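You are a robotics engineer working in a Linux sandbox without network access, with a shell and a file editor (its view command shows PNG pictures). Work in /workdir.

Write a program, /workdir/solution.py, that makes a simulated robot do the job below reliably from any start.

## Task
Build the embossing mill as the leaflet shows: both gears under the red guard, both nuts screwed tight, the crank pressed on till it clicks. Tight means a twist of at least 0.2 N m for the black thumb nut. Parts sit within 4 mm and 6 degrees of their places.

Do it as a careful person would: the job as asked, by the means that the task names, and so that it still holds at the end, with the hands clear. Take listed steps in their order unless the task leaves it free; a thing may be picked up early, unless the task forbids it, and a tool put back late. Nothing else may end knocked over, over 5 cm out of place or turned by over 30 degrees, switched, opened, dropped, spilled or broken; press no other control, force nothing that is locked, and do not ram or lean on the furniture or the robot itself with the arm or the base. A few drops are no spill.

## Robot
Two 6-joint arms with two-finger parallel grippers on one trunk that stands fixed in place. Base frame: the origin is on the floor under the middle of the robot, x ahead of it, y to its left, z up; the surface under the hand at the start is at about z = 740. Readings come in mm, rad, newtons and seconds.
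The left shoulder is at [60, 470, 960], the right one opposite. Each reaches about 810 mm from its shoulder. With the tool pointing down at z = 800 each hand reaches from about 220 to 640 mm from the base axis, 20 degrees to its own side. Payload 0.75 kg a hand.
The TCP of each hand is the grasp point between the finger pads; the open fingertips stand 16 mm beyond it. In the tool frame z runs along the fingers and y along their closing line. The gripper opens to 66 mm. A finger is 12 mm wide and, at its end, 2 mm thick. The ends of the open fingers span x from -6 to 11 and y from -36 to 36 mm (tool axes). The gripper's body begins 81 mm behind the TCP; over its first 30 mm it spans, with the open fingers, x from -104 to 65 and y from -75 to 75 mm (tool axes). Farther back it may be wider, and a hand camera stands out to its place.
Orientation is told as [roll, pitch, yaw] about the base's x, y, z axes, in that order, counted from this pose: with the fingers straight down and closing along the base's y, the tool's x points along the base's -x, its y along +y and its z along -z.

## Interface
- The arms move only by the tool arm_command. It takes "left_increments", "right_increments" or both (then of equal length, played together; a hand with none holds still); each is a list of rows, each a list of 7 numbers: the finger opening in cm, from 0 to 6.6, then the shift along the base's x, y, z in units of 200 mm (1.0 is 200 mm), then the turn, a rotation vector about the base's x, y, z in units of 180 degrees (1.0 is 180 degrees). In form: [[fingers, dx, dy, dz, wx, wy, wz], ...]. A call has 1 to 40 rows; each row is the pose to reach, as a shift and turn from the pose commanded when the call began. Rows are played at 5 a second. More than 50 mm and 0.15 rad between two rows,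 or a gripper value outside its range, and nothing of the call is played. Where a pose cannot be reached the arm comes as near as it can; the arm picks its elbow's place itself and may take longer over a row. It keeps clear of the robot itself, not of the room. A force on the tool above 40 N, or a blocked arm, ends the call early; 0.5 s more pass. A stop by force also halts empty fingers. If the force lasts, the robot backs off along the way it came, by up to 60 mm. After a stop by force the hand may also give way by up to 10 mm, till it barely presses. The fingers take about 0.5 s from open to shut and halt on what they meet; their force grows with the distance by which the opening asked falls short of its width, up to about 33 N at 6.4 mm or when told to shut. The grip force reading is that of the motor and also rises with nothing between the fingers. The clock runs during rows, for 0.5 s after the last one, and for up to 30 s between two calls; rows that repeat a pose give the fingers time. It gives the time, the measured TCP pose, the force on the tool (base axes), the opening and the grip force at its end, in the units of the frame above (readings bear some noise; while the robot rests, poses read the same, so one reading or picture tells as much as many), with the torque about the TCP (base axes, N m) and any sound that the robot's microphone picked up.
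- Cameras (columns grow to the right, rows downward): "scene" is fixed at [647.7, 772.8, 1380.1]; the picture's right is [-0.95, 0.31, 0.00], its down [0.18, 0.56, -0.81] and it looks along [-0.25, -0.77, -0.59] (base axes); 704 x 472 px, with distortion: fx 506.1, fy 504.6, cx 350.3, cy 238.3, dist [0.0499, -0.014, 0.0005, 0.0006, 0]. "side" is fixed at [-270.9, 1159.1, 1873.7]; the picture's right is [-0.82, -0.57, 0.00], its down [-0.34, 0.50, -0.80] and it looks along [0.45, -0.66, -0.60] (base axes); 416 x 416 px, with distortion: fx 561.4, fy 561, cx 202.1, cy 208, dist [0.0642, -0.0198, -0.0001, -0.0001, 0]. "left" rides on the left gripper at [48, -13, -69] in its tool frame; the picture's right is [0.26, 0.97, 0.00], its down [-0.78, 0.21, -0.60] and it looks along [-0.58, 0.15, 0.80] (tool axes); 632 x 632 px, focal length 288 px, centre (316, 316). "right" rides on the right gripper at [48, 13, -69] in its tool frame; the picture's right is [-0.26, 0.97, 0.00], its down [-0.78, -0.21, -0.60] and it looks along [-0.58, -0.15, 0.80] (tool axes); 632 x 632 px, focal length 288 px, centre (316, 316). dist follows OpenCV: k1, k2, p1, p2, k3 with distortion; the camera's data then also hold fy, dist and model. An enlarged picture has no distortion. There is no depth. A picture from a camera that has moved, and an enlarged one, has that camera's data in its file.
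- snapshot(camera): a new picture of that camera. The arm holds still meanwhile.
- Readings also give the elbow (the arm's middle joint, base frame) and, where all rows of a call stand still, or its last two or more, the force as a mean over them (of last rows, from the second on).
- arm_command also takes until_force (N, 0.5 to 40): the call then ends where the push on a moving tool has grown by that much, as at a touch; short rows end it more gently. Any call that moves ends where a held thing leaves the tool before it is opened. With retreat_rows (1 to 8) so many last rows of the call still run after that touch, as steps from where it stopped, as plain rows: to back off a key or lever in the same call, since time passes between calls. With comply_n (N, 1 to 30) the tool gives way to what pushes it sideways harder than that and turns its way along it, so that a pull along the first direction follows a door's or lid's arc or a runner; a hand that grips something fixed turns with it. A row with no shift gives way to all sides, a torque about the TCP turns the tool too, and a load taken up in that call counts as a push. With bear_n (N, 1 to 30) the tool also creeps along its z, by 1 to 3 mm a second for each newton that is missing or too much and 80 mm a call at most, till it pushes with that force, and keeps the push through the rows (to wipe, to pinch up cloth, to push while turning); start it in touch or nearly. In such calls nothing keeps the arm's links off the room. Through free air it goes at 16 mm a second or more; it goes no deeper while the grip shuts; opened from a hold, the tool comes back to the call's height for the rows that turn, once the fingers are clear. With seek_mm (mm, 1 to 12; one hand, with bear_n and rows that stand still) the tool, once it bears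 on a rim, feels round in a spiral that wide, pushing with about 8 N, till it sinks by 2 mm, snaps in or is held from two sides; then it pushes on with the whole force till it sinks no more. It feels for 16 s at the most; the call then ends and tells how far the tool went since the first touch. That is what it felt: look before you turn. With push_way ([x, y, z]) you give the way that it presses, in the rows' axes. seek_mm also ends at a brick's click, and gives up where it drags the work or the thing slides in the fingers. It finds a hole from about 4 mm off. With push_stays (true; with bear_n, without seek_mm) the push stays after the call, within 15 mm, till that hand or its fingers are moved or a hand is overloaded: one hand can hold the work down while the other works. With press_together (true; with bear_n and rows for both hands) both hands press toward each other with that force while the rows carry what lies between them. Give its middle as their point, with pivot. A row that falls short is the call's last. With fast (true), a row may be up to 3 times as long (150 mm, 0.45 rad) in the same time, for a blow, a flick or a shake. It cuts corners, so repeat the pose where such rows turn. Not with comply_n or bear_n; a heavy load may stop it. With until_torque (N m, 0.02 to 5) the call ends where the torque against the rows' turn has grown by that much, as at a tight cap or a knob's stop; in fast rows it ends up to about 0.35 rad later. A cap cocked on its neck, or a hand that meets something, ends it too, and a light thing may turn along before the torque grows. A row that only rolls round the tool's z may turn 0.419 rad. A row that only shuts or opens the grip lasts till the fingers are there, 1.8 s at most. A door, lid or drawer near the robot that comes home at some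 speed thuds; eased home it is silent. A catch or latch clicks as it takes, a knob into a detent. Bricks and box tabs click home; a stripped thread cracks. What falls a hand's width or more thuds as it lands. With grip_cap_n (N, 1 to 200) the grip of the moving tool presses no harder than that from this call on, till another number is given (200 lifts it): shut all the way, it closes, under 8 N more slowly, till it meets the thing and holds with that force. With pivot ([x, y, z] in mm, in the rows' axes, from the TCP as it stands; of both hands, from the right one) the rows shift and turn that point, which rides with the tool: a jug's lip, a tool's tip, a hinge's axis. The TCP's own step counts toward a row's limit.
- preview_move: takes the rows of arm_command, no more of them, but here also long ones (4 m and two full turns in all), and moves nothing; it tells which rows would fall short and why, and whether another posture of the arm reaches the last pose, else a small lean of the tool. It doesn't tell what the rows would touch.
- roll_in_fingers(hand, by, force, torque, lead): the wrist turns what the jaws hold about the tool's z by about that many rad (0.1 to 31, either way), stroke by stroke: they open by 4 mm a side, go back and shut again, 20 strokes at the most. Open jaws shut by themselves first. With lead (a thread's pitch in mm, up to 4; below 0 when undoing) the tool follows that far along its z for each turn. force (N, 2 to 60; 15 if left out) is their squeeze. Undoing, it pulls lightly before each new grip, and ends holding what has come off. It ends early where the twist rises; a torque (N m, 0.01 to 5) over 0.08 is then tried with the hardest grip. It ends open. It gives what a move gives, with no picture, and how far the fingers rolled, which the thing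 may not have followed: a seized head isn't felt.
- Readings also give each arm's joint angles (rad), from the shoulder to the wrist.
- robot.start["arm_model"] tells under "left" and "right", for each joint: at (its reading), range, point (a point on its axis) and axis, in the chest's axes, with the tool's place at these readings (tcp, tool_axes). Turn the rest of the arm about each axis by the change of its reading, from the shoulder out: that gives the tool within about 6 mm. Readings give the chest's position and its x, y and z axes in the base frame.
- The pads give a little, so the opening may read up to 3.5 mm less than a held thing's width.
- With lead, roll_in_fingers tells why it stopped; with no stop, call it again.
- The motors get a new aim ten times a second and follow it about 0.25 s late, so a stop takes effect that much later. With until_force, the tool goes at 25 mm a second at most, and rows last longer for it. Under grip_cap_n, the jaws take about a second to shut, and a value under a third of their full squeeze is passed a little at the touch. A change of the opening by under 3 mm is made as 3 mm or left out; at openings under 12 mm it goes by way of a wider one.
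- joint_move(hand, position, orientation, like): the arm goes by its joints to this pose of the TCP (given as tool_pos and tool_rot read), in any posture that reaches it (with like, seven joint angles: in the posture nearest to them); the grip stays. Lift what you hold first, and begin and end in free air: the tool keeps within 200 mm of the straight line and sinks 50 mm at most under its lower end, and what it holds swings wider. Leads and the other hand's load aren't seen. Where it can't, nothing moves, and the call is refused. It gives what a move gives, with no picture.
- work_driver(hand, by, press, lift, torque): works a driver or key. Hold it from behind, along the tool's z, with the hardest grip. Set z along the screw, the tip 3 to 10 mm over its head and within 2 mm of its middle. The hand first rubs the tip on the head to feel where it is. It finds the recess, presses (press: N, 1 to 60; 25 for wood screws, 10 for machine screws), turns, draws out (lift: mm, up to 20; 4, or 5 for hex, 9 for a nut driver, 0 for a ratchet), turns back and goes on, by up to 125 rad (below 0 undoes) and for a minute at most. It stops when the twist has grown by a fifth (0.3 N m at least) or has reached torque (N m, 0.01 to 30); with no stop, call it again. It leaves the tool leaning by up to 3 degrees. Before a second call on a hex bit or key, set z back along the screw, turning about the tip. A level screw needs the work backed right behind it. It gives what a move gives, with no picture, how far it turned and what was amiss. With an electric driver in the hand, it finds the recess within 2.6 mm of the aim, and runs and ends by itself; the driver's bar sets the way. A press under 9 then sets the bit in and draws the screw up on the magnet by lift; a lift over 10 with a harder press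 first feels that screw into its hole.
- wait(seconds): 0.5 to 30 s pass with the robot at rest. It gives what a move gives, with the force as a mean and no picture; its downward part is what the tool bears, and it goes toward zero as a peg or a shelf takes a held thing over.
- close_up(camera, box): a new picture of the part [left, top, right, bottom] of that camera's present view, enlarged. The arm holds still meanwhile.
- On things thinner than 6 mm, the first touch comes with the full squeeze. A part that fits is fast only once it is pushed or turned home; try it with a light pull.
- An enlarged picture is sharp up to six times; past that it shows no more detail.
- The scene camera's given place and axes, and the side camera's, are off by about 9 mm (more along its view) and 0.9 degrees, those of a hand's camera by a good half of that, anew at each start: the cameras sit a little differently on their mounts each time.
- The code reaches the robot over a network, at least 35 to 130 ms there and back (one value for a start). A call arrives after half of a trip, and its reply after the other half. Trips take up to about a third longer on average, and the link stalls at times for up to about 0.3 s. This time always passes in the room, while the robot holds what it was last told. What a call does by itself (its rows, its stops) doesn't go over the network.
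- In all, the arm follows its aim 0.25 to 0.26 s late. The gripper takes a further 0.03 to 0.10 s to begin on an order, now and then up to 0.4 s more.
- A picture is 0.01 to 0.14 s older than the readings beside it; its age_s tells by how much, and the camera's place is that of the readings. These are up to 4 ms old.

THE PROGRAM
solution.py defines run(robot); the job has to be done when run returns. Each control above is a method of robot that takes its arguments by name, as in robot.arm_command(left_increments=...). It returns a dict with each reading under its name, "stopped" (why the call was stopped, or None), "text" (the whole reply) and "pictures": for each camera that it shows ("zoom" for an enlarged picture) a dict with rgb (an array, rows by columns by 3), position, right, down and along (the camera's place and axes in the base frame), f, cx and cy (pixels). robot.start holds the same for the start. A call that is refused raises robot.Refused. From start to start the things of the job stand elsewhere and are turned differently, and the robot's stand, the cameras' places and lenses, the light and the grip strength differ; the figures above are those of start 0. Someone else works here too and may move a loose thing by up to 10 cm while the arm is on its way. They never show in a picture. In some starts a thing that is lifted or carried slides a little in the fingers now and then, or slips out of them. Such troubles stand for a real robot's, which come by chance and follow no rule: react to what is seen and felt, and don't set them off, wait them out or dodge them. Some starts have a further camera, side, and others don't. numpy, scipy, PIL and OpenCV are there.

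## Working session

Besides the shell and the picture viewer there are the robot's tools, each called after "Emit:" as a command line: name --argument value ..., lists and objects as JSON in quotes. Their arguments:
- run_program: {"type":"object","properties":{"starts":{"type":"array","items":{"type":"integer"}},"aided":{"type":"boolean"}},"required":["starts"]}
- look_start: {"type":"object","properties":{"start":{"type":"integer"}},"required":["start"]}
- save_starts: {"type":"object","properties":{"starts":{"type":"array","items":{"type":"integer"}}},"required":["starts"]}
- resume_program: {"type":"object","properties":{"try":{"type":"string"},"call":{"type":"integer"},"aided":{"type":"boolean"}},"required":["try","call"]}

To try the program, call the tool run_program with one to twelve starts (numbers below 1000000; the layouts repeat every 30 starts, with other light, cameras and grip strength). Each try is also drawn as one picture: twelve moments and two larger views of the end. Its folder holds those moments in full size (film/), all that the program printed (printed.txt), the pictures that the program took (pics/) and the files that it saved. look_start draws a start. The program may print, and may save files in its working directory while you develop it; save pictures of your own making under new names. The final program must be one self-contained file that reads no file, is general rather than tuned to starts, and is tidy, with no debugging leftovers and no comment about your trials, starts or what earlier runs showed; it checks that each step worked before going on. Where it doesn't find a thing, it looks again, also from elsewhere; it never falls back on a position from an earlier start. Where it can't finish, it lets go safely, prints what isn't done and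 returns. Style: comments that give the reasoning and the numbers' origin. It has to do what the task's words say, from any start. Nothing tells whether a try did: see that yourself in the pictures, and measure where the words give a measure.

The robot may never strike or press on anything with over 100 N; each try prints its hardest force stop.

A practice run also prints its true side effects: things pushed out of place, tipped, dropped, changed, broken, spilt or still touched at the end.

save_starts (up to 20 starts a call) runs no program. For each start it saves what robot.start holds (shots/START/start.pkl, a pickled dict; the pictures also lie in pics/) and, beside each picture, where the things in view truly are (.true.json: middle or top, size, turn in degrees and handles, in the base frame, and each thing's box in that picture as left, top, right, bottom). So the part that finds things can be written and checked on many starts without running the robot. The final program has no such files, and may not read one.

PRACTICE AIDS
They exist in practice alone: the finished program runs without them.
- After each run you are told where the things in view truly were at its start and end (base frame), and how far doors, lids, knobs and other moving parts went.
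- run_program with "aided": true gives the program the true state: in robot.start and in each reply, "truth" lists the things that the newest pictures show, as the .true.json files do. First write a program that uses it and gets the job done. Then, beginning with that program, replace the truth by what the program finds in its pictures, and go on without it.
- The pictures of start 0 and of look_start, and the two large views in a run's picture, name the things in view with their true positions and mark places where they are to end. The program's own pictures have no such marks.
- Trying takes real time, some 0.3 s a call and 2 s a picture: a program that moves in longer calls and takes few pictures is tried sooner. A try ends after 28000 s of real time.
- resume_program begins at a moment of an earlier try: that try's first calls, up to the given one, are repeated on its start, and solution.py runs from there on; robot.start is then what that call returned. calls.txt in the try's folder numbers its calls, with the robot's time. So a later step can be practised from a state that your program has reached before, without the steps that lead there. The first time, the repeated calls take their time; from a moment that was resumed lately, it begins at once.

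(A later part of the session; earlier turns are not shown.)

Emit:
run_program --starts '[240,241,242,250,256,257,258,266,267,299]'

```text
start 240: the program ran to its end; ended at 1437 s after 919 calls; force stops 1, the hardest at 40 N; side effects: none; picture: runs/042_start240/film.png
truly, at the start (base frame, mm): mill base middle [494.0, 2.0, 798.0], turned -119.0 degrees; bronze bearing middle [295.0, 151.0, 747.0], turned -53.0 degrees; bronze bearing middle [556.0, 299.0, 755.0], turned 61.0 degrees; black spacer bearing middle [460.0, 300.0, 763.0], turned -48.0 degrees; black spacer bearing middle [553.0, 247.0, 763.0], turned 152.0 degrees; white top bearing middle [343.0, 201.0, 749.0], turned -89.0 degrees; white top bearing middle [636.0, 158.0, 757.0], turned -129.0 degrees; plain steel roller middle [427.0, -254.0, 769.0], turned 165.0 degrees; engraved brass roller middle [489.0, -280.0, 769.0], turned 165.0 degrees; top plate middle [578.0, -285.0, 760.0], turned -105.0 degrees; feed table middle [632.0, 356.0, 778.0], turned -89.0 degrees; feed table middle [633.0, 261.0, 778.0], turned -89.0 degrees; gear guard middle [562.0, 371.0, 797.0], turned 109.0 degrees; black thumb nut middle [447.0, 395.0, 755.0], turned -108.0 degrees; black thumb nut middle [585.0, 157.0, 755.0], turned -58.0 degrees; crank middle [543.0, -411.0, 758.0], turned -15.0 degrees
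truly, at the end (base frame, mm): mill base middle [321.0, 30.0, 798.0], turned -86.0 degrees; bronze bearing middle [320.0, 64.0, 783.0], turned 94.0 degrees; black spacer bearing middle [325.0, -24.0, 805.0], turned 94.0 degrees; black spacer bearing middle [319.0, 64.0, 805.0], turned 94.0 degrees; white top bearing middle [325.0, -24.0, 830.0], turned -86.0 degrees; white top bearing middle [319.0, 64.0, 830.0], turned 94.0 degrees; plain steel roller middle [322.0, 26.0, 790.0], turned 4.0 degrees; engraved brass roller middle [322.0, 18.0, 821.0], turned -176.0 degrees; top plate middle [323.0, 20.0, 844.0], turned -86.0 degrees; feed table middle [372.0, 23.0, 775.0], turned 94.0 degrees; feed table middle [272.0, 17.0, 775.0], turned -86.0 degrees; gear guard middle [318.0, 86.0, 794.0], turned -86.0 degrees; black thumb nut middle [343.0, -23.0, 855.0], turned -43.0 degrees; black thumb nut middle [301.0, 63.0, 855.0], turned 134.0 degrees; crank middle [328.0, -67.0, 797.0], turned 4.0 degrees; mill roller board middle [508.0, -317.0, 756.0], turned -105.0 degrees
The embossing mill is built.

start 241: the program ran to its end; ended at 1472 s after 895 calls; force stops 0; side effects: none; picture: runs/042_start241/film.png
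truly, at the start (base frame, mm): mill base middle [568.0, -47.0, 798.0], turned -86.0 degrees; bronze bearing middle [434.0, 168.0, 755.0], turned -135.0 degrees; bronze bearing middle [548.0, 150.0, 755.0], turned 116.0 degrees; black spacer bearing middle [302.0, 96.0, 755.0], turned -96.0 degrees; black spacer bearing middle [499.0, 265.0, 763.0], turned 175.0 degrees; white top bearing middle [433.0, 247.0, 757.0], turned 86.0 degrees; white top bearing middle [546.0, 248.0, 757.0], turned -37.0 degrees; plain steel roller middle [456.0, -300.0, 769.0], turned -179.0 degrees; engraved brass roller middle [523.0, -308.0, 769.0], turned -179.0 degrees; top plate middle [610.0, -287.0, 760.0], turned -89.0 degrees; feed table middle [642.0, 354.0, 778.0], turned 139.0 degrees; feed table middle [530.0, 335.0, 778.0], turned 159.0 degrees; gear guard middle [601.0, 112.0, 797.0], turned 16.0 degrees; black thumb nut middle [310.0, 157.0, 747.0], turned 180.0 degrees; black thumb nut middle [601.0, 288.0, 755.0], turned 169.0 degrees; crank middle [612.0, -418.0, 758.0], turned 1.0 degrees
truly, at the end (base frame, mm): mill base middle [317.0, 26.0, 798.0], turned -87.0 degrees; bronze bearing middle [320.0, -28.0, 783.0], turned 93.0 degrees; bronze bearing middle [315.0, 60.0, 783.0], turned 93.0 degrees; black spacer bearing middle [320.0, -27.0, 805.0], turned 93.0 degrees; black spacer bearing middle [315.0, 61.0, 805.0], turned -87.0 degrees; white top bearing middle [320.0, -27.0, 830.0], turned 93.0 degrees; white top bearing middle [315.0, 61.0, 830.0], turned -87.0 degrees; plain steel roller middle [317.0, 23.0, 790.0], turned 3.0 degrees; engraved brass roller middle [318.0, 14.0, 821.0], turned 3.0 degrees; top plate middle [318.0, 17.0, 844.0], turned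 -87.0 degrees; feed table middle [367.0, 19.0, 775.0], turned -87.0 degrees; feed table middle [267.0, 13.0, 775.0], turned -87.0 degrees; gear guard middle [314.0, 83.0, 794.0], turned -87.0 degrees; black thumb nut middle [338.0, -26.0, 855.0], turned -71.0 degrees; black thumb nut middle [297.0, 59.0, 855.0], turned -36.0 degrees; crank middle [322.0, -70.0, 797.0], turned -178.0 degrees
The embossing mill is built.

start 242: the program ran to its end; ended at 1533 s after 919 calls; force stops 1, the hardest at 40 N; side effects: none; picture: runs/042_start242/film.png
truly, at the start (base frame, mm): mill base middle [487.0, -25.0, 798.0], turned 91.0 degrees; bronze bearing middle [352.0, 161.0, 752.0], turned -32.0 degrees; bronze bearing middle [532.0, 269.0, 755.0], turned 164.0 degrees; black spacer bearing middle [427.0, 228.0, 763.0], turned 135.0 degrees; black spacer bearing middle [522.0, 331.0, 763.0], turned -166.0 degrees; white top bearing middle [293.0, 258.0, 749.0], turned -139.0 degrees; white top bearing middle [535.0, 405.0, 754.0], turned -179.0 degrees; plain steel roller middle [409.0, -282.0, 769.0], turned -179.0 degrees; engraved brass roller middle [476.0, -289.0, 769.0], turned -179.0 degrees; top plate middle [563.0, -268.0, 760.0], turned -89.0 degrees; feed table middle [664.0, 358.0, 755.0], turned 97.0 degrees; feed table middle [466.0, 162.0, 778.0], turned -171.0 degrees; gear guard middle [609.0, 141.0, 797.0], turned -102.0 degrees; black thumb nut middle [352.0, 265.0, 751.0], turned -91.0 degrees; black thumb nut middle [544.0, 167.0, 755.0], turned -148.0 degrees; crank middle [565.0, -399.0, 758.0], turned 1.0 degrees
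truly, at the end (base frame, mm): mill base middle [315.0, -8.0, 798.0], turned -86.0 degrees; bronze bearing middle [313.0, 26.0, 783.0], turned 93.0 degrees; bronze bearing middle [319.0, -62.0, 783.0], turned 93.0 degrees; black spacer bearing middle [313.0, 27.0, 805.0], turned 94.0 degrees; black spacer bearing middle [318.0, -62.0, 805.0], turned -87.0 degrees; white top bearing middle [313.0, 27.0, 830.0], turned -86.0 degrees; white top bearing middle [318.0, -61.0, 830.0], turned 93.0 degrees; plain steel roller middle [316.0, -14.0, 790.0], turned -177.0 degrees; engraved brass roller middle [316.0, -20.0, 821.0], turned -177.0 degrees; top plate middle [316.0, -17.0, 844.0], turned -86.0 degrees; feed table middle [266.0, -21.0, 775.0], turned -86.0 degrees; feed table middle [366.0, -15.0, 775.0], turned 94.0 degrees; gear guard middle [312.0, 49.0, 794.0], turned -86.0 degrees; black thumb nut middle [337.0, -60.0, 855.0], turned -148.0 degrees; black thumb nut middle [295.0, 25.0, 855.0], turned -176.0 degrees; crank middle [320.0, -104.0, 797.0], turned -177.0 degrees
The embossing mill is built.

start 250: the program ran to its end; ended at 1359 s after 842 calls; force stops 0; side effects: none; picture: runs/042_start250/film.png
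truly, at the start (base frame, mm): mill base middle [562.0, -46.0, 798.0], turned 80.0 degrees; bronze bearing middle [419.0, 150.0, 755.0], turned 23.0 degrees; bronze bearing middle [553.0, 179.0, 755.0], turned -22.0 degrees; black spacer bearing middle [342.0, 134.0, 755.0], turned 34.0 degrees; black spacer bearing middle [564.0, 121.0, 760.0], turned 147.0 degrees; white top bearing middle [426.0, 234.0, 757.0], turned 22.0 degrees; white top bearing middle [542.0, 379.0, 757.0], turned 37.0 degrees; plain steel roller middle [471.0, -259.0, 769.0], turned 179.0 degrees; engraved brass roller middle [538.0, -269.0, 769.0], turned 179.0 degrees; top plate middle [626.0, -252.0, 760.0], turned -91.0 degrees; feed table middle [656.0, 442.0, 755.0], turned -173.0 degrees; feed table middle [669.0, 225.0, 778.0], turned -153.0 degrees; gear guard middle [515.0, 246.0, 797.0], turned 116.0 degrees; black thumb nut middle [364.0, 238.0, 747.0], turned 165.0 degrees; black thumb nut middle [573.0, 256.0, 755.0], turned -79.0 degrees; crank middle [622.0, -383.0, 758.0], turned -1.0 degrees
truly, at the end (base frame, mm): mill base middle [303.0, 27.0, 798.0], turned -88.0 degrees; bronze bearing middle [305.0, -28.0, 783.0], turned -88.0 degrees; bronze bearing middle [302.0, 60.0, 783.0], turned -88.0 degrees; black spacer bearing middle [305.0, -28.0, 805.0], turned -88.0 degrees; black spacer bearing middle [302.0, 61.0, 805.0], turned -88.0 degrees; white top bearing middle [302.0, 61.0, 830.0], turned 92.0 degrees; white top bearing middle [305.0, -27.0, 830.0], turned 92.0 degrees; plain steel roller middle [304.0, 23.0, 790.0], turned 2.0 degrees; engraved brass roller middle [304.0, 15.0, 821.0], turned -178.0 degrees; top plate middle [304.0, 17.0, 844.0],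 turned -88.0 degrees; feed table middle [254.0, 15.0, 775.0], turned -88.0 degrees; feed table middle [354.0, 19.0, 775.0], turned -88.0 degrees; gear guard middle [302.0, 83.0, 794.0], turned -88.0 degrees; black thumb nut middle [323.0, -27.0, 855.0], turned -108.0 degrees; black thumb nut middle [284.0, 60.0, 855.0], turned 74.0 degrees; crank middle [306.0, -70.0, 797.0], turned -180.0 degrees
The embossing mill is built.

start 256: the program ran to its end; ended at 1514 s after 942 calls; force stops 0; side effects: none; picture: runs/042_start256/film.png
truly, at the start (base frame, mm): mill base middle [454.0, -20.0, 798.0], turned -173.0 degrees; bronze bearing middle [436.0, 143.0, 755.0], turned 15.0 degrees; bronze bearing middle [577.0, 203.0, 755.0], turned 67.0 degrees; black spacer bearing middle [317.0, 168.0, 755.0], turned -155.0 degrees; black spacer bearing middle [540.0, 272.0, 763.0], turned 155.0 degrees; white top bearing middle [449.0, 336.0, 757.0], turned 129.0 degrees; white top bearing middle [561.0, 328.0, 757.0], turned -121.0 degrees; plain steel roller middle [465.0, -227.0, 769.0], turned 172.0 degrees; engraved brass roller middle [530.0, -246.0, 769.0], turned 172.0 degrees; top plate middle [619.0, -240.0, 760.0], turned -98.0 degrees; feed table middle [515.0, 453.0, 755.0], turned -21.0 degrees; feed table middle [669.0, 352.0, 778.0], turned -140.0 degrees; gear guard middle [590.0, 155.0, 765.0], turned -103.0 degrees; black thumb nut middle [341.0, 234.0, 747.0], turned 40.0 degrees; black thumb nut middle [580.0, 126.0, 751.0], turned 134.0 degrees; crank middle [599.0, -369.0, 758.0], turned -8.0 degrees
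truly, at the end (base frame, mm): mill base middle [320.0, 20.0, 798.0], turned -86.0 degrees; bronze bearing middle [323.0, -34.0, 783.0], turned -86.0 degrees; bronze bearing middle [318.0, 54.0, 783.0], turned 94.0 degrees; black spacer bearing middle [323.0, -34.0, 805.0], turned 94.0 degrees; black spacer bearing middle [317.0, 54.0, 805.0], turned 94.0 degrees; white top bearing middle [317.0, 54.0, 830.0], turned 94.0 degrees; white top bearing middle [323.0, -34.0, 830.0], turned -86.0 degrees; plain steel roller middle [320.0, 16.0, 790.0], turned 4.0 degrees; engraved brass roller middle [320.0, 8.0, 821.0], turned 4.0 degrees; top plate middle [321.0, 10.0, 844.0], turned -86.0 degrees; feed table middle [271.0, 6.0, 775.0], turned 94.0 degrees; feed table middle [370.0, 13.0, 775.0], turned -86.0 degrees; gear guard middle [316.0, 76.0, 794.0], turned -86.0 degrees; black thumb nut middle [341.0, -33.0, 855.0], turned 111.0 degrees; black thumb nut middle [299.0, 53.0, 855.0], turned 54.0 degrees; crank middle [323.0, -77.0, 797.0], turned -177.0 degrees
The embossing mill is built.

start 257: the program ran to its end; ended at 1312 s after 829 calls; force stops 1, the hardest at 40 N; side effects: none; picture: runs/042_start257/film.png
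truly, at the start (base frame, mm): mill base middle [458.0, -11.0, 798.0], turned 92.0 degrees; bronze bearing middle [457.0, 311.0, 755.0], turned 50.0 degrees; bronze bearing middle [566.0, 201.0, 755.0], turned 99.0 degrees; black spacer bearing middle [405.0, 137.0, 760.0], turned 67.0 degrees; black spacer bearing middle [619.0, 169.0, 763.0], turned -86.0 degrees; white top bearing middle [330.0, 212.0, 749.0], turned -39.0 degrees; white top bearing middle [544.0, 275.0, 757.0], turned 8.0 degrees; plain steel roller middle [444.0, -311.0, 769.0], turned -168.0 degrees; engraved brass roller middle [511.0, -307.0, 769.0], turned -168.0 degrees; top plate middle [593.0, -270.0, 760.0], turned -78.0 degrees; feed table middle [665.0, 345.0, 778.0], turned 80.0 degrees; feed table middle [637.0, 256.0, 778.0], turned -89.0 degrees; gear guard middle [507.0, 149.0, 797.0], turned -12.0 degrees; black thumb nut middle [420.0, 193.0, 755.0], turned 157.0 degrees; black thumb nut middle [528.0, 392.0, 755.0], turned -84.0 degrees; crank middle [618.0, -399.0, 758.0], turned 12.0 degrees
truly, at the end (base frame, mm): mill base middle [305.0, 17.0, 798.0], turned -87.0 degrees; bronze bearing middle [308.0, -37.0, 783.0], turned -87.0 degrees; bronze bearing middle [303.0, 51.0, 783.0], turned -87.0 degrees; black spacer bearing middle [308.0, -36.0, 805.0], turned -87.0 degrees; black spacer bearing middle [303.0, 52.0, 805.0], turned -87.0 degrees; white top bearing middle [303.0, 52.0, 830.0], turned 93.0 degrees; white top bearing middle [308.0, -36.0, 830.0], turned 93.0 degrees; plain steel roller middle [305.0, 12.0, 790.0], turned 3.0 degrees; engraved brass roller middle [305.0, 5.0, 821.0], turned 3.0 degrees; top plate middle [306.0, 8.0, 844.0], turned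 -87.0 degrees; feed table middle [355.0, 11.0, 775.0], turned -87.0 degrees; feed table middle [256.0, 4.0, 775.0], turned -87.0 degrees; gear guard middle [302.0, 74.0, 794.0], turned -87.0 degrees; black thumb nut middle [326.0, -35.0, 855.0], turned -122.0 degrees; black thumb nut middle [285.0, 50.0, 855.0], turned -105.0 degrees; crank middle [309.0, -79.0, 797.0], turned -177.0 degrees
The embossing mill is built.

start 258: the program ran to its end; ended at 1446 s after 935 calls; force stops 0; side effects: none; picture: runs/042_start258/film.png
truly, at the start (base frame, mm): mill base middle [483.0, 0.0, 798.0], turned -158.0 degrees; bronze bearing middle [299.0, 173.0, 747.0], turned -26.0 degrees; bronze bearing middle [505.0, 314.0, 755.0], turned 91.0 degrees; black spacer bearing middle [468.0, 175.0, 763.0], turned 176.0 degrees; black spacer bearing middle [495.0, 267.0, 763.0], turned -60.0 degrees; white top bearing middle [360.0, 126.0, 749.0], turned -65.0 degrees; white top bearing middle [535.0, 139.0, 757.0], turned -100.0 degrees; plain steel roller middle [431.0, -279.0, 769.0], turned 177.0 degrees; engraved brass roller middle [497.0, -291.0, 769.0], turned 177.0 degrees; top plate middle [586.0, -277.0, 760.0], turned -93.0 degrees; feed table middle [602.0, 369.0, 778.0], turned 118.0 degrees; feed table middle [606.0, 256.0, 778.0], turned 95.0 degrees; gear guard middle [625.0, 170.0, 797.0], turned -90.0 degrees; black thumb nut middle [404.0, 184.0, 752.0], turned 37.0 degrees; black thumb nut middle [680.0, 304.0, 749.0], turned -149.0 degrees; crank middle [577.0, -408.0, 758.0], turned -3.0 degrees
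truly, at the end (base frame, mm): mill base middle [318.0, 27.0, 798.0], turned -93.0 degrees; bronze bearing middle [315.0, -27.0, 783.0], turned -93.0 degrees; bronze bearing middle [321.0, 61.0, 783.0], turned 87.0 degrees; black spacer bearing middle [320.0, 62.0, 805.0], turned -93.0 degrees; black spacer bearing middle [315.0, -27.0, 805.0], turned 86.0 degrees; white top bearing middle [320.0, 62.0, 830.0], turned -93.0 degrees; white top bearing middle [315.0, -27.0, 830.0], turned -93.0 degrees; plain steel roller middle [318.0, 20.0, 790.0], turned -3.0 degrees; engraved brass roller middle [317.0, 15.0, 821.0], turned 176.0 degrees; top plate middle [318.0, 18.0, 844.0], turned -93.0 degrees; feed table middle [368.0, 14.0, 775.0], turned -93.0 degrees; feed table middle [268.0, 20.0, 775.0], turned 86.0 degrees; gear guard middle [321.0, 84.0, 794.0], turned -93.0 degrees; black thumb nut middle [333.0, -28.0, 855.0], turned -100.0 degrees; black thumb nut middle [302.0, 62.0, 855.0], turned 7.0 degrees; crank middle [313.0, -70.0, 797.0], turned -3.0 degrees
The embossing mill is built.

start 266: the program ran to its end; ended at 1412 s after 875 calls; force stops 0; side effects: none; picture: runs/042_start266/film.png
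truly, at the start (base frame, mm): mill base middle [527.0, -22.0, 798.0], turned -68.0 degrees; bronze bearing middle [296.0, 263.0, 747.0], turned -94.0 degrees; bronze bearing middle [575.0, 127.0, 752.0], turned 27.0 degrees; black spacer bearing middle [384.0, 432.0, 750.0], turned -113.0 degrees; black spacer bearing middle [617.0, 219.0, 763.0], turned 130.0 degrees; white top bearing middle [324.0, 204.0, 749.0], turned 173.0 degrees; white top bearing middle [510.0, 217.0, 757.0], turned 91.0 degrees; plain steel roller middle [403.0, -282.0, 769.0], turned -178.0 degrees; engraved brass roller middle [471.0, -289.0, 769.0], turned -178.0 degrees; top plate middle [557.0, -267.0, 760.0], turned -88.0 degrees; feed table middle [571.0, 441.0, 760.0], turned 87.0 degrees; feed table middle [515.0, 288.0, 778.0], turned -96.0 degrees; gear guard middle [495.0, 351.0, 797.0], turned 91.0 degrees; black thumb nut middle [412.0, 336.0, 755.0], turned -31.0 degrees; black thumb nut middle [460.0, 403.0, 751.0], turned -114.0 degrees; crank middle [561.0, -398.0, 758.0], turned 2.0 degrees
truly, at the end (base frame, mm): mill base middle [321.0, 19.0, 798.0], turned -86.0 degrees; bronze bearing middle [325.0, -35.0, 783.0], turned 94.0 degrees; bronze bearing middle [319.0, 53.0, 783.0], turned 94.0 degrees; black spacer bearing middle [319.0, 53.0, 805.0], turned -86.0 degrees; black spacer bearing middle [325.0, -35.0, 805.0], turned 94.0 degrees; white top bearing middle [325.0, -35.0, 830.0], turned -86.0 degrees; white top bearing middle [319.0, 53.0, 830.0], turned -86.0 degrees; plain steel roller middle [322.0, 14.0, 790.0], turned 4.0 degrees; engraved brass roller middle [322.0, 7.0, 821.0], turned -176.0 degrees; top plate middle [323.0, 10.0, 844.0],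 turned -86.0 degrees; feed table middle [272.0, 6.0, 775.0], turned -86.0 degrees; feed table middle [372.0, 12.0, 775.0], turned 94.0 degrees; gear guard middle [318.0, 75.0, 794.0], turned -87.0 degrees; black thumb nut middle [343.0, -34.0, 855.0], turned 38.0 degrees; black thumb nut middle [301.0, 52.0, 855.0], turned -88.0 degrees; crank middle [326.0, -78.0, 797.0], turned -177.0 degrees
The embossing mill is built.

start 267: the program ran to its end; ended at 1317 s after 837 calls; force stops 0; side effects: none; picture: runs/042_start267/film.png
truly, at the start (base frame, mm): mill base middle [568.0, -14.0, 798.0], turned -26.0 degrees; bronze bearing middle [404.0, 194.0, 753.0], turned -133.0 degrees; bronze bearing middle [562.0, 221.0, 755.0], turned -38.0 degrees; black spacer bearing middle [469.0, 356.0, 763.0], turned -19.0 degrees; black spacer bearing middle [587.0, 278.0, 763.0], turned 179.0 degrees; white top bearing middle [382.0, 130.0, 749.0], turned -175.0 degrees; white top bearing middle [520.0, 333.0, 757.0], turned 7.0 degrees; plain steel roller middle [441.0, -274.0, 769.0], turned 174.0 degrees; engraved brass roller middle [507.0, -290.0, 769.0], turned 174.0 degrees; top plate middle [596.0, -280.0, 760.0], turned -96.0 degrees; feed table middle [669.0, 382.0, 778.0], turned 20.0 degrees; feed table middle [661.0, 208.0, 778.0], turned -147.0 degrees; gear guard middle [634.0, 140.0, 797.0], turned 75.0 degrees; black thumb nut middle [487.0, 125.0, 749.0], turned 108.0 degrees; black thumb nut middle [520.0, 382.0, 755.0], turned -144.0 degrees; crank middle [582.0, -410.0, 758.0], turned -6.0 degrees
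truly, at the end (base frame, mm): mill base middle [316.0, 31.0, 798.0], turned -89.0 degrees; bronze bearing middle [317.0, -24.0, 783.0], turned 91.0 degrees; bronze bearing middle [315.0, 64.0, 783.0], turned -89.0 degrees; black spacer bearing middle [317.0, -23.0, 805.0], turned 91.0 degrees; black spacer bearing middle [315.0, 65.0, 805.0], turned 91.0 degrees; white top bearing middle [317.0, -23.0, 830.0], turned -89.0 degrees; white top bearing middle [315.0, 65.0, 830.0], turned 91.0 degrees; plain steel roller middle [316.0, 27.0, 790.0], turned 1.0 degrees; engraved brass roller middle [316.0, 19.0, 821.0], turned -179.0 degrees; top plate middle [316.0, 20.0, 844.0], turned -89.0 degrees; feed table middle [366.0, 22.0, 775.0], turned 91.0 degrees; feed table middle [266.0, 20.0, 775.0], turned 91.0 degrees; gear guard middle [314.0, 87.0, 794.0], turned -89.0 degrees; black thumb nut middle [297.0, 64.0, 855.0], turned -54.0 degrees; black thumb nut middle [335.0, -23.0, 855.0], turned -80.0 degrees; crank middle [317.0, -66.0, 797.0], turned -180.0 degrees
The embossing mill is built.

start 299: the program ran to its end; ended at 1428 s after 917 calls; force stops 0; side effects: none; picture: runs/042_start299/film.png
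truly, at the start (base frame, mm): mill base middle [502.0, 0.0, 798.0], turned -72.0 degrees; bronze bearing middle [391.0, 149.0, 747.0], turned 144.0 degrees; bronze bearing middle [556.0, 241.0, 755.0], turned -11.0 degrees; black spacer bearing middle [504.0, 371.0, 763.0], turned 131.0 degrees; black spacer bearing middle [576.0, 104.0, 750.0], turned 65.0 degrees; white top bearing middle [538.0, 167.0, 757.0], turned -73.0 degrees; white top bearing middle [585.0, 377.0, 757.0], turned -29.0 degrees; plain steel roller middle [493.0, -254.0, 769.0], turned 161.0 degrees; engraved brass roller middle [553.0, -285.0, 769.0], turned 161.0 degrees; top plate middle [642.0, -296.0, 760.0], turned -109.0 degrees; feed table middle [708.0, 438.0, 760.0], turned 73.0 degrees; feed table middle [718.0, 242.0, 778.0], turned -156.0 degrees; gear guard middle [610.0, 232.0, 797.0], turned -3.0 degrees; black thumb nut middle [415.0, 229.0, 747.0], turned 37.0 degrees; black thumb nut middle [626.0, 321.0, 755.0], turned -109.0 degrees; crank middle [597.0, -419.0, 758.0], turned -19.0 degrees
truly, at the end (base frame, mm): mill base middle [323.0, 38.0, 798.0], turned -85.0 degrees; bronze bearing middle [328.0, -16.0, 783.0], turned 95.0 degrees; bronze bearing middle [320.0, 72.0, 783.0], turned 95.0 degrees; black spacer bearing middle [328.0, -15.0, 805.0], turned -85.0 degrees; black spacer bearing middle [320.0, 73.0, 805.0], turned 95.0 degrees; white top bearing middle [328.0, -15.0, 830.0], turned -85.0 degrees; white top bearing middle [320.0, 73.0, 830.0], turned -85.0 degrees; plain steel roller middle [323.0, 34.0, 790.0], turned 5.0 degrees; engraved brass roller middle [324.0, 26.0, 821.0], turned -175.0 degrees; top plate middle [324.0, 28.0, 844.0],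 turned -85.0 degrees; feed table middle [374.0, 33.0, 775.0], turned 95.0 degrees; feed table middle [274.0, 24.0, 775.0], turned 95.0 degrees; gear guard middle [318.0, 95.0, 794.0], turned -85.0 degrees; black thumb nut middle [346.0, -14.0, 855.0], turned 43.0 degrees; black thumb nut middle [302.0, 71.0, 855.0], turned 23.0 degrees; crank middle [332.0, -58.0, 797.0], turned 6.0 degrees
The embossing mill is built.
```

```bash
cd /workdir; for d in runs/042_*; do echo "== $d $(grep -c SETBACK $d/log.txt) snaps $(grep -c 'heard: snap' $d/log.txt) $(tail -1 $d/log.txt)"; grep -E "SETBACK|FIT |SAID" $d/log.txt | grep -v "heard: snap\|torque against\|twist" | cut -c1-125 | head -8; done; grep -h TWISTS runs/042_*/log.txt | awk '{print $3, $(NF-1), $NF}' | tr '\n' ';'
```

```text
== runs/042_start240 1 snaps 1 919 END 1437.3 cpu 276 
359     SAID arm_command the left tool went since the first touch: [-0.4, 0.4, -24.5] | stopped in row 2 (left hand): it sank
418     SAID arm_command the left tool went since the first touch: [-0.9, 0.7, -16.8] | stopped in row 2 (left hand): it sank
455     SAID arm_command the left tool went since the first touch: [-0.6, 0.3, -6.3] | stopped in row 2 (left hand): it sank 
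554     SAID arm_command stopped in row 39 (left hand): the torque grew by the amount asked; the commanded pose is now the me
674     SAID arm_command stopped in row 9 (left hand): the torque grew by the amount asked; the commanded pose is now the mea
836     SAID arm_command the right tool went since the first touch: [0.2, 0.2, 0.1] | stopped in row 2 (right hand): the forc
840 FIT it sticks on its way in 
841 SETBACK it sticks on its way in  @fill>bring>bring>fit>insert>lower
== runs/042_start241 3 snaps 1 895 END 1471.6 cpu 204 
226     SAID arm_command the left tool went since the first touch: [0.0, 0.5, -61.2] | stopped in row 2 (left hand): it sank 
300 SETBACK it is not where it was  @fill>bring>bring>pick>check_place
331     SAID arm_command the left tool went since the first touch: [-0.4, 0.4, -47.8] | stopped in row 2 (left hand): it sank
358     SAID arm_command the left tool went since the first touch: [0.1, -0.1, -36.5] | stopped in row 2 (left hand): it sank
532     SAID arm_command stopped in row 3 (left hand): the torque grew by the amount asked; the commanded pose is now the mea
616     SAID arm_command stopped in row 39 (left hand): the torque grew by the amount asked; the commanded pose is now the me
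714 FIT the base is not where it was 
715 SETBACK the base is not where it was  @fill>bring>bring>fit>insert>tip_in>hook>measure>check_base
== runs/042_start242 0 snaps 1 919 END 1532.9 cpu 286 
219     SAID arm_command stopped in row 13 (right hand): the force on the tool passed its limit at 40 N (the readings are fro
583     SAID arm_command stopped in row 35 (right hand): the torque grew by the amount asked; the commanded pose is now the m
691     SAID arm_command stopped in row 10 (left hand): the torque grew by the amount asked; the commanded pose is now the me
== runs/042_start250 0 snaps 1 842 END 1358.9 cpu 204 
228     SAID arm_command the left tool went since the first touch: [0.2, -0.3, -57.0] 
288     SAID arm_command the left tool went since the first touch: [-0.1, 0.4, -47.2] | stopped in row 2 (left hand): it sank
501     SAID arm_command stopped in row 27 (left hand): the torque grew by the amount asked; the commanded pose is now the me
587     SAID arm_command stopped in row 37 (left hand): the torque grew by the amount asked; the commanded pose is now the me
== runs/042_start256 2 snaps 1 942 END 1514.2 cpu 354 
367     SAID arm_command the left tool went since the first touch: [-0.7, 0.6, -37.2] | stopped in row 2 (left hand): it sank
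440     SAID arm_command the left tool went since the first touch: [0.4, 1.4, -17.3] | stopped in row 2 (left hand): it sank 
498 SETBACK it is not where it was  @fill>bring>bring>pick>check_place
581     SAID arm_command stopped in row 21 (left hand): the torque grew by the amount asked; the commanded pose is now the me
619 SETBACK the fingers did not close on it  @fill>bring>bring>pick>close_on
698     SAID arm_command stopped in row 30 (left hand): the torque grew by the amount asked; the commanded pose is now the me
== runs/042_start257 2 snaps 1 829 END 1312.4 cpu 227 
155     SAID arm_command stopped in row 28 (right hand): the force on the tool passed its limit at 40 N (the readings are fro
328 SETBACK there is no room for the fingers  @fill>bring>bring>pick
457     SAID arm_command stopped in row 5 (right hand): the held thing left the tool; the commanded pose is now the measured 
457 SETBACK it slipped out of the fingers  @fill>bring>bring>pick>see_held
542     SAID arm_command stopped in row 23 (left hand): the torque grew by the amount asked; the commanded pose is now the me
647     SAID arm_command stopped in row 6 (left hand): the torque grew by the amount asked; the commanded pose is now the mea
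== runs/042_start258 3 snaps 1 935 END 1445.8 cpu 252 
337     SAID arm_command the left tool went since the first touch: [-0.3, 0.8, -16.9] | stopped in row 2 (left hand): it sank
365     SAID arm_command the left tool went since the first touch: [1.1, 0.7, -10.8] | stopped in row 2 (left hand): it sank 
454     SAID arm_command stopped in row 21 (left hand): the torque grew by the amount asked; the commanded pose is now the me
564     SAID arm_command stopped in row 12 (left hand): the torque grew by the amount asked; the commanded pose is now the me
667 FIT the base is not where it was 
668 SETBACK row 2 steps farther than a row can; nothing moved  @fill>bring>bring>fit>back_out>follow>play>g>call>_answer
731 FIT the base is not where it was 
732 SETBACK row 3 steps farther than a row can; nothing moved  @fill>bring>bring>fit>back_out>follow>play>g>call>_answer
== runs/042_start266 1 snaps 1 875 END 1411.8 cpu 292 
509 SETBACK out of reach  @fill>bring>bring>fit>screw>screw>stroke>follow
562     SAID arm_command stopped in row 24 (right hand): the torque grew by the amount asked; the commanded pose is now the m
660     SAID arm_command stopped in row 15 (left hand): the torque grew by the amount asked; the commanded pose is now the me
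== runs/042_start267 0 snaps 1 837 END 1317.5 cpu 307 
500     SAID arm_command stopped in row 19 (left hand): the torque grew by the amount asked; the commanded pose is now the me
597     SAID arm_command stopped in row 31 (left hand): the torque grew by the amount asked; the commanded pose is now the me
== runs/042_start299 2 snaps 1 917 END 1428.0 cpu 258 
197 SETBACK there is no room for the fingers  @fill>bring>bring>pick
422     SAID arm_command the left tool went since the first touch: [-0.6, 1.1, -8.0] | stopped in row 2 (left hand): it sank 
521     SAID arm_command stopped in row 37 (left hand): the torque grew by the amount asked; the commanded pose is now the me
617     SAID arm_command stopped in row 3 (left hand): the torque grew by the amount asked; the commanded pose is now the mea
709     SAID arm_command stopped in row 6 (left hand): the held thing left the tool; the commanded pose is now the measured o
709 SETBACK the arm was stopped on its way  @fill>bring>bring>put_down>travel
0.55 43.0 47.0];0.57 44.0 50.0];0.41 40.0 44.0];0.4 39.0 49.0];0.65 46.0 47.0];0.52 44.0 46.0];1.12 42.0 43.0];0.77 38.0 49.0];1.21 41.0 44.0];0.37 40.0 44.0];0.68 39.0 45.0];0.13 39.0 46.0];0.85 43.0 45.0];0.65 45.0 42.0];0.47 41.0 44.0];0.53 43.0 43.0];0.59 44.0 42.0];0.53 44.0 42.0];0.87 42.0 49.0];0.82 39.0 45.0];
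```

```bash
cd /workdir; grep -n "note(\|checkpoint(\|tag" src/*.py | grep -v "^src/[a-z_]*.py:[0-9]*: *note(.*)$" | cut -c1-170; cat dev/build.py dev/lint.py; grep -h "PLAN crank" runs/042_start24[01]/log.txt runs/042_start250/log.txt
```

```text
src/h_room.py:123:    if least > 0: note('   NARROW', least, [room for _, room in ends])
src/i_planning.py:172:        stages = np.array([np.vstack([lifting(arm, lot @ kind.grips) for lot in lots]) for arm in arms]) + kind.costs
src/i_planning.py:173:        checked = np.zeros(stages.shape, bool)
src/i_planning.py:178:                onward = stages + left[:, None]
src/i_planning.py:180:                chains.append((onward, stages + lying[:, None]))
src/i_planning.py:198:                stages[a, p, g] += extra
src/l_hands.py:142:        note('see', thing.kind.name, round(fit.score, 2), fit.count, change(thing.T, fit.T)[:3], change(thing.T, fit.T)[3:] / DEG, fit.T[:3, 3],
src/l_hands.py:174:        note('held', round(best.score, 2), slide, change(arm.hold, best.T)[:3], change(arm.hold, best.T)[3:] / DEG, arm.gap,
src/l_hands.py:303:        spot, stages = apply(inv(thing.T), tips), [0, *np.arange(15, length - 10, 35), length]
src/l_hands.py:304:        for first, last in zip(stages, stages[1:]):
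src/m_fitting.py:37:    def measure(self, tag=''):
src/m_fitting.py:98:    def is_in(self, depth, tag=''):
src/m_fitting.py:99:        height = self.measure(tag)
src/o_job.py:355:        checkpoint(self, 'surveyed')
src/o_job.py:357:        checkpoint(self, 'dragged')
src/o_job.py:365:                    checkpoint(self, seat.kind.name)
import glob,os,sys
def source(upto='z'):
    return '\n\n'.join(open(f).read() for f in sorted(glob.glob('/workdir/src/*.py')) if os.path.basename(f)[0]<=upto)
def load(g,upto='z'):
    for f in sorted(glob.glob('/workdir/src/*.py')):
        if os.path.basename(f)[0]<=upto: exec(compile(open(f).read(),f,'exec'),g)
if __name__=='__main__':
    s=source()
    for f in sys.argv[1:]: s+='\n\n'+open(f).read()
    open('/workdir/solution.py','w').write(s); compile(s,'solution.py','exec')
import ast,builtins,sys
src=open('/workdir/solution.py').read(); t=ast.parse(src); defined=set(dir(builtins)); attrs=set()
for n in ast.walk(t):
    if isinstance(n,(ast.FunctionDef,ast.ClassDef)): defined.add(n.name); attrs.add(n.name)
    elif isinstance(n,ast.Name) and isinstance(n.ctx,ast.Store): defined.add(n.id)
    elif isinstance(n,ast.arg): defined.add(n.arg)
    elif isinstance(n,ast.alias): defined.add((n.asname or n.name).split('.')[0])
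    elif isinstance(n,ast.ExceptHandler) and n.name: defined.add(n.name)
    elif isinstance(n,ast.Attribute) and isinstance(n.ctx,ast.Store): attrs.add(n.attr)
used={n.id for n in ast.walk(t) if isinstance(n,ast.Name) and isinstance(n.ctx,ast.Load)}
ua={n.attr for n in ast.walk(t) if isinstance(n,ast.Attribute) and isinstance(n.ctx,ast.Load)}
print('undefined',used-defined)
print('unknown attrs',{n.attr for n in ast.walk(t) if isinstance(n,ast.Attribute) and isinstance(n.value,ast.Name) and n.value.id in('self','hands','arm','job','seat','thing','kind','part') and n.attr not in attrs})
top={n.name for n in t.body if isinstance(n,(ast.FunctionDef,ast.ClassDef))}|{x.id for n in t.body if isinstance(n,ast.Assign) for y in n.targets for x in ast.walk(y) if isinstance(x,ast.Name)}
print('unused',top-used-{'run'},{a for a in attrs-ua-used if not a.startswith('__')})
796 PLAN crank 6.47 right False [ 540.3 -414.8  751.9] [ 334.8 -160.9  750.0] 
814 PLAN crank 1.01 right True [ 330.3 -199.9  748.1] [61.0  0.0 80.4] 
849 PLAN crank 1.19 right True [ 332.0 -198.9  749.8] [61.0  0.0 80.4] 
805 PLAN crank 7.53 right False [ 611.8 -416.6  760.8] [ 304.8 -200.9  750.0] 
822 PLAN crank 1.01 right True [ 300.0 -239.7  748.7] [61.0  0.0 80.4] 
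750 PLAN crank 7.2 right False [ 622.3 -381.0  753.6] [ 324.8 -200.9  750.0] 
768 PLAN crank 1.02 right True [ 320.4 -239.0  749.3] [61.0  0.0 80.4] 
```

```bash
cd /workdir; awk '$1>=655 && $1<=672' runs/042_start258/log.txt | cut -c1-150; echo; awk '$1>=724 && $1<=735' runs/042_start258/log.txt | cut -c1-150; echo; awk '$1>=706 && $1<=719' runs/042_start241/log.txt | cut -c1-150; echo;  awk '$1>=822 && $1<=842' runs/042_start240/log.txt | grep -v "held\|local" | cut -c1-150; echo; awk '$1>=500 && $1<=520' runs/042_start266/log.txt | cut -c1-150
```

```text
656 held 0.9 0 [ 1.8  0.1 -4.2] [0.1 2.9 0.1] 48.8 #276
656   flip guard 0.9 87 0.9 87 0.57 
656 local 0.85 102 [ 0.0 -0.1  1.0] #277
656   LEANED [-0.6  6.1  0.0] over entry 8.37 left 20.27 [ 4.7 -9.2  0.3] [ 5.3  1.8 -6.1] 
656      corner [ 0.0 -0.0  0.0] [-4.2  1.2 -0.2] [-0.3  0.6 -2.7  2.0 -1.6  3.2] 
658 held 0.93 0 [ 1.6  0.1 -4.2] [0.2 2.9 0.1] 48.8 #278
658   flip guard 0.93 83 0.93 82 0.58 
658 local 0.86 85 [0.0 0.0 1.1] #279
658   LEANED [-0.5  6.1  0.0] over entry 8.34 left 20.24 [ 5.0 -9.4  0.1] [-2.3  3.2 -0.5] 
658      corner [ 0.0 -0.0  0.0] [-4.1  1.2 -0.4] [ 0.4  0.5  0.2  4.4  1.0 -6.5] 
660 held 0.94 0 [ 1.4  0.1 -4.3] [-0.3  2.9 -0.0] 48.8 #280
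660   flip guard 0.94 83 0.94 84 0.56 
660 local 0.85 53 [ 0.2 -0.0  1.0] #281
660   LEANED [-1.1  5.2  0.0] over entry 9.74 left 21.64 [ 4.7 -9.4  0.5] [-3.3  2.5 -0.5] 
660      corner [ 0.0 -0.0  0.0] [-4.6  0.3  1.2] [-1.0 -4.3  2.1  0.5  0.5  0.9] 
662 held 0.94 0 [ 0.9  0.1 -3.5] [0.1 2.3 0.1] 48.8 #282
662   flip guard 0.94 83 0.94 83 0.56 
662 local 0.82 40 [ 0.3 -0.0  1.1] #283
662   LEANED [-0.8  5.2  0.0] over entry 8.56 left 20.46 [ 4.5 -9.9  0.1] [-1.3  3.4 -3.8] 
662      corner [ 0.0 -0.0  0.0] [-4.4  0.3  0.0] [-2.3 -1.6  1.9  0.6  0.1  2.9] 
664 held 0.98 0 [ 3.1 -0.4 -6.6] [ 0.3  4.5 -0.2] 48.8 #284
664   flip guard 0.98 80 0.98 80 0.56 
664 local 0.75 24 [ 0.4 -0.0  0.9] #285
664   HOOK [-0.6  5.3  0.0] over entry 5.13 left 17.03 [ 4.1 -8.8 -0.1] [-3.2  3.5  3.0] 
664      low [-5.4  0.4  1.9] 
666 held 0.97 0 [ 0.9  0.2 -7.2] [0.1 4.5 0.1] 48.8 #286
666   flip guard 0.97 81 0.97 81 0.56 
666 local 0.0 0 [0.0 0.0 0.0] #287
667 base 0.5 22 #288
667 FIT the base is not where it was 
668 SETBACK row 2 steps farther than a row can; nothing moved  @fill>bring>bring>fit>back_out>follow>play>g>call>_answer
669    NARROW 2.87 [3.6991844177246094, 20.0] 
670 travel [-0.5  0.8 -0.6] [ 3.5  1.7 -6.1 -3.5  8.6  7.9]  
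671 held 0.97 0 [ 1.1 -0.0 -0.2] [ 0.1 -0.1  0.0] 48.8 #289
671   flip guard 0.97 79 0.97 79 0.56 

724 held 0.93 3 [ 3.7  0.2 -7.8] [-0.1  5.8  0.1] 48.8 #320
724   flip guard 0.93 83 0.93 83 0.51 
724 local 0.9 101 [-0.6  0.3  0.3] #321
724   LEANED [-6.5  6.0  0.0] over entry 7.72 left 19.62 [ 4.7 -6.3  0.5] [ 0.9  1.4 -2.0] 
724      corner [ 0.0  0.0 -0.0] [-10.1   1.1  -0.4] [-1.9 -1.8  2.6  0.0 -1.2 -3.1] 
726 held 0.93 3 [ 3.1  0.1 -8.9] [0.1 6.2 0.1] 48.8 #322
726   flip guard 0.93 79 0.93 79 0.51 
726 local 0.91 77 [-0.3  0.3  0.3] #323
726   LEANED [-6.5  5.9  0.0] over entry 6.99 left 18.89 [ 4.8 -5.7  0.2] [-2.4  2.5 -1.2] 
726      corner [ 0.0  0.0 -0.0] [-10.3   1.0  -1.0] [-2.8 -0.6 -1.9 -3.8 -3.4  0.7] 
728 held 0.96 3 [  2.3  -0.2 -11.2] [ 0.1  7.5 -0.1] 48.8 #324
728   flip guard 0.96 74 0.96 74 0.51 
728 local 0.95 31 [-0.2  0.2  0.2] #325
728   HOOK [-6.3  5.9  0.0] over entry 2.85 left 14.75 [ 4.4 -5.7  0.4] [-3.7  5.2  3.3] 
728      low [-6.0  5.9 -0.0] 
730 held 0.95 3 [ 2.7  0.0 -9.7] [0.0 6.5 0.0] 48.8 #326
730   flip guard 0.95 72 0.96 72 0.5 
730 local 0.0 0 [ 0.0  0.0 -0.0] #327
731 base 0.6 12 #328
731 FIT the base is not where it was 
732 SETBACK row 3 steps farther than a row can; nothing moved  @fill>bring>bring>fit>back_out>follow>play>g>call>_answer
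734 travel [-1.2 -0.1 -1.8] [ 0.2 -3.8 -4.0 -4.6  6.7  3.2]  
735 held 0.93 0 [0.8 0.1 3.6] [-0.1 -2.4  0.1] 48.8 #329
735   flip guard 0.93 70 0.93 70 0.5 

707 held 0.69 3 [-1.8 -0.7  5.9] [0.2 4.2 0.1] 57.2 #296
707 local 0.43 115 [-0.3  0.1 -0.8] #297
707   TIPPED [-5.2  4.5  0.0] over entry -13.97 left -2.07 [ 0.1 -0.1  0.3] [ 2.9 -3.8 -0.4] 
709 held 0.65 3 [-6.1  0.2 -0.6] [-0.2 -5.9 -0.3] 57.2 #298
709 local 0.77 149 [-0.6 -0.1 -0.4] #299
709   LEANED [  5.2 -10.4   0.0] over entry 8.16 left 20.06 [-19.1 -10.2  -0.4] [-3.0  4.2 -2.8] 
709      corner [-0.0 -0.0  0.0] [ 0.6 -7.0 -1.0] [ 2.1  2.8 -5.3 -0.5  5.7 -1.2] 
711 held 0.69 0 [-0.1 -0.9 -0.2] [ 0.1 -0.2  0.1] 57.2 #300
711 local 0.6 133 [-0.6 -0.0 -0.9] #301
711   LEANED [ 4.8 -3.6  0.0] over entry 9.6 left 21.5 [-13.1  -9.9  -0.2] [ 1.3 -0.4 -3.1] 
711      corner [-0.0 -0.0  0.0] [0.1 0.0 1.1] [ 0.5  1.0 -4.0  0.8  1.7 -2.7] 
713 held 0.69 0 [ 0.0  0.2 -0.1] [-0.2 -0.0 -0.2] 57.2 #302
713 local 0.36 143 [-0.8 -0.0 -0.4] #303
714 base 0.28 225 #304
714 FIT the base is not where it was 
715 SETBACK the base is not where it was  @fill>bring>bring>fit>insert>tip_in>hook>measure>check_base
717 travel [ 1.5 -1.1 -0.4] [-2.2 -7.7  9.9  4.5 -5.6 -6.4]  
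718 held 0.67 0 [ 0.4  0.6 -0.2] [-0.3  0.1 -0.0] 57.2 #305

823 travel [0.6 0.6 2.1] [ 0.0  4.4  0.5 -0.2  0.3 -0.7]  
825 base 0.77 71 #345
825 room 0.36 -0.44 
827   HOVER [ 0.0 -0.5 -0.4] over entry 3.7 left 15.7 [-0.6  0.2 -0.2] [-3.7 -2.0 -2.7] 
831   DOWN [ 0.0 -1.5 -3.5] over entry -9.67 left 2.33 [-4.8  5.6 -4.7] [-0.9 -1.7 -5.3] 
833   LOWERED [ 0.0  0.7 -1.6] over entry -6.16 left 5.84 [-3.0 -1.2 -0.3] [ -5.6 -10.5  -2.9] 
835   LOWERED [ 0.0  1.4 -2.3] over entry -5.75 left 6.25 [-1.3 -1.1 -0.9] [ -7.7 -14.1  -2.7] 
836     SAID arm_command the right tool went since the first touch: [0.2, 0.2, 0.1] | stopped in row 2 (right hand): the force on the tool passed its 
838   FELT [ 0.0  1.2 -1.9] over entry -5.33 left 6.67 [-2.0 -2.0 -1.4] [-3.2 -3.4 -4.2] 
840   LOWERED [ 0.0  1.5 -2.4] over entry -5.22 left 6.78 [-1.0 -1.8 -1.1] [ 1.4 -5.8  0.9] 
840 FIT it sticks on its way in 
841 SETBACK it sticks on its way in  @fill>bring>bring>fit>insert>lower

501 held 0.56 0 [ 1.2 -0.0  0.1] [-0.4  1.3  0.1] 24.5 #218
501 local 0.67 148 [-0.3  0.4  0.1] #219
501   HOVER [-0.2 -0.4  0.0] over entry -1.72 left 6.78 [-0.4 -0.8 -0.0] [-15.6  26.8 -13.6] 
503 held 0.59 0 [ 0.0 -0.0 -0.0] [-0.0  0.1  0.0] 24.5 #220
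503 local 0.69 150 [-0.4  0.1 -0.2] #221
503   HOVER [-2.0  0.1  0.0] over entry 0.24 left 8.74 [ 0.2 -0.0 -0.0] [ 3.7 -5.6  0.7] 
505 held 0.61 0 [1.2 0.0 0.2] [-0.3  1.1 -0.0] 24.5 #222
505 local 0.69 140 [-0.7  0.2 -0.4] #223
505   HOVER [ 0.0 -0.3  0.0] over entry -1.26 left 7.24 [-0.5 -0.8  0.0] [-10.5  17.4  -4.7] 
507 held 0.61 0 [0.3 0.0 0.3] [-0.3  1.0  0.0] 24.3 #224
507 local 0.67 135 [-0.7  0.2 -0.1] #225
507   HOVER [-0.3 -0.4  0.0] over entry -1.95 left 6.55 [-0.4 -0.7  0.1] [-7.2 13.4 -8.8] 
509 held 0.62 0 [-0.0  0.0  0.1] [-0.1 -0.0 -0.0] 24.3 #226
509 local 0.68 135 [-0.7  0.0 -0.1] #227
509   DOWN [ 0.1 -0.2  0.0] over entry -1.96 left 6.54 [ 0.1 -0.3  0.1] [-1.6  1.8 -0.1] 
509 SETBACK out of reach  @fill>bring>bring>fit>screw>screw>stroke>follow
513 base 0.65 299 #228
514 see nut 0.58 172 [-0.4 -0.1  0.7] [-0.7 -0.2 -0.7] [341.5 -30.0 861.5] #229
514 SITS [ 0.1 -0.4  7.2] 0.69 
517 travel [-2.2 -1.2 -3.9] [-1.5 -4.3 -5.6 -1.9 -3.0 -4.7]  
518 base 0.76 155 #230
519 settle [-0.6 -1.3 -1.1] [-0.3  0.0  0.0] [-0.4  1.5 -6.4  2.0  0.9 -0.9]  
```

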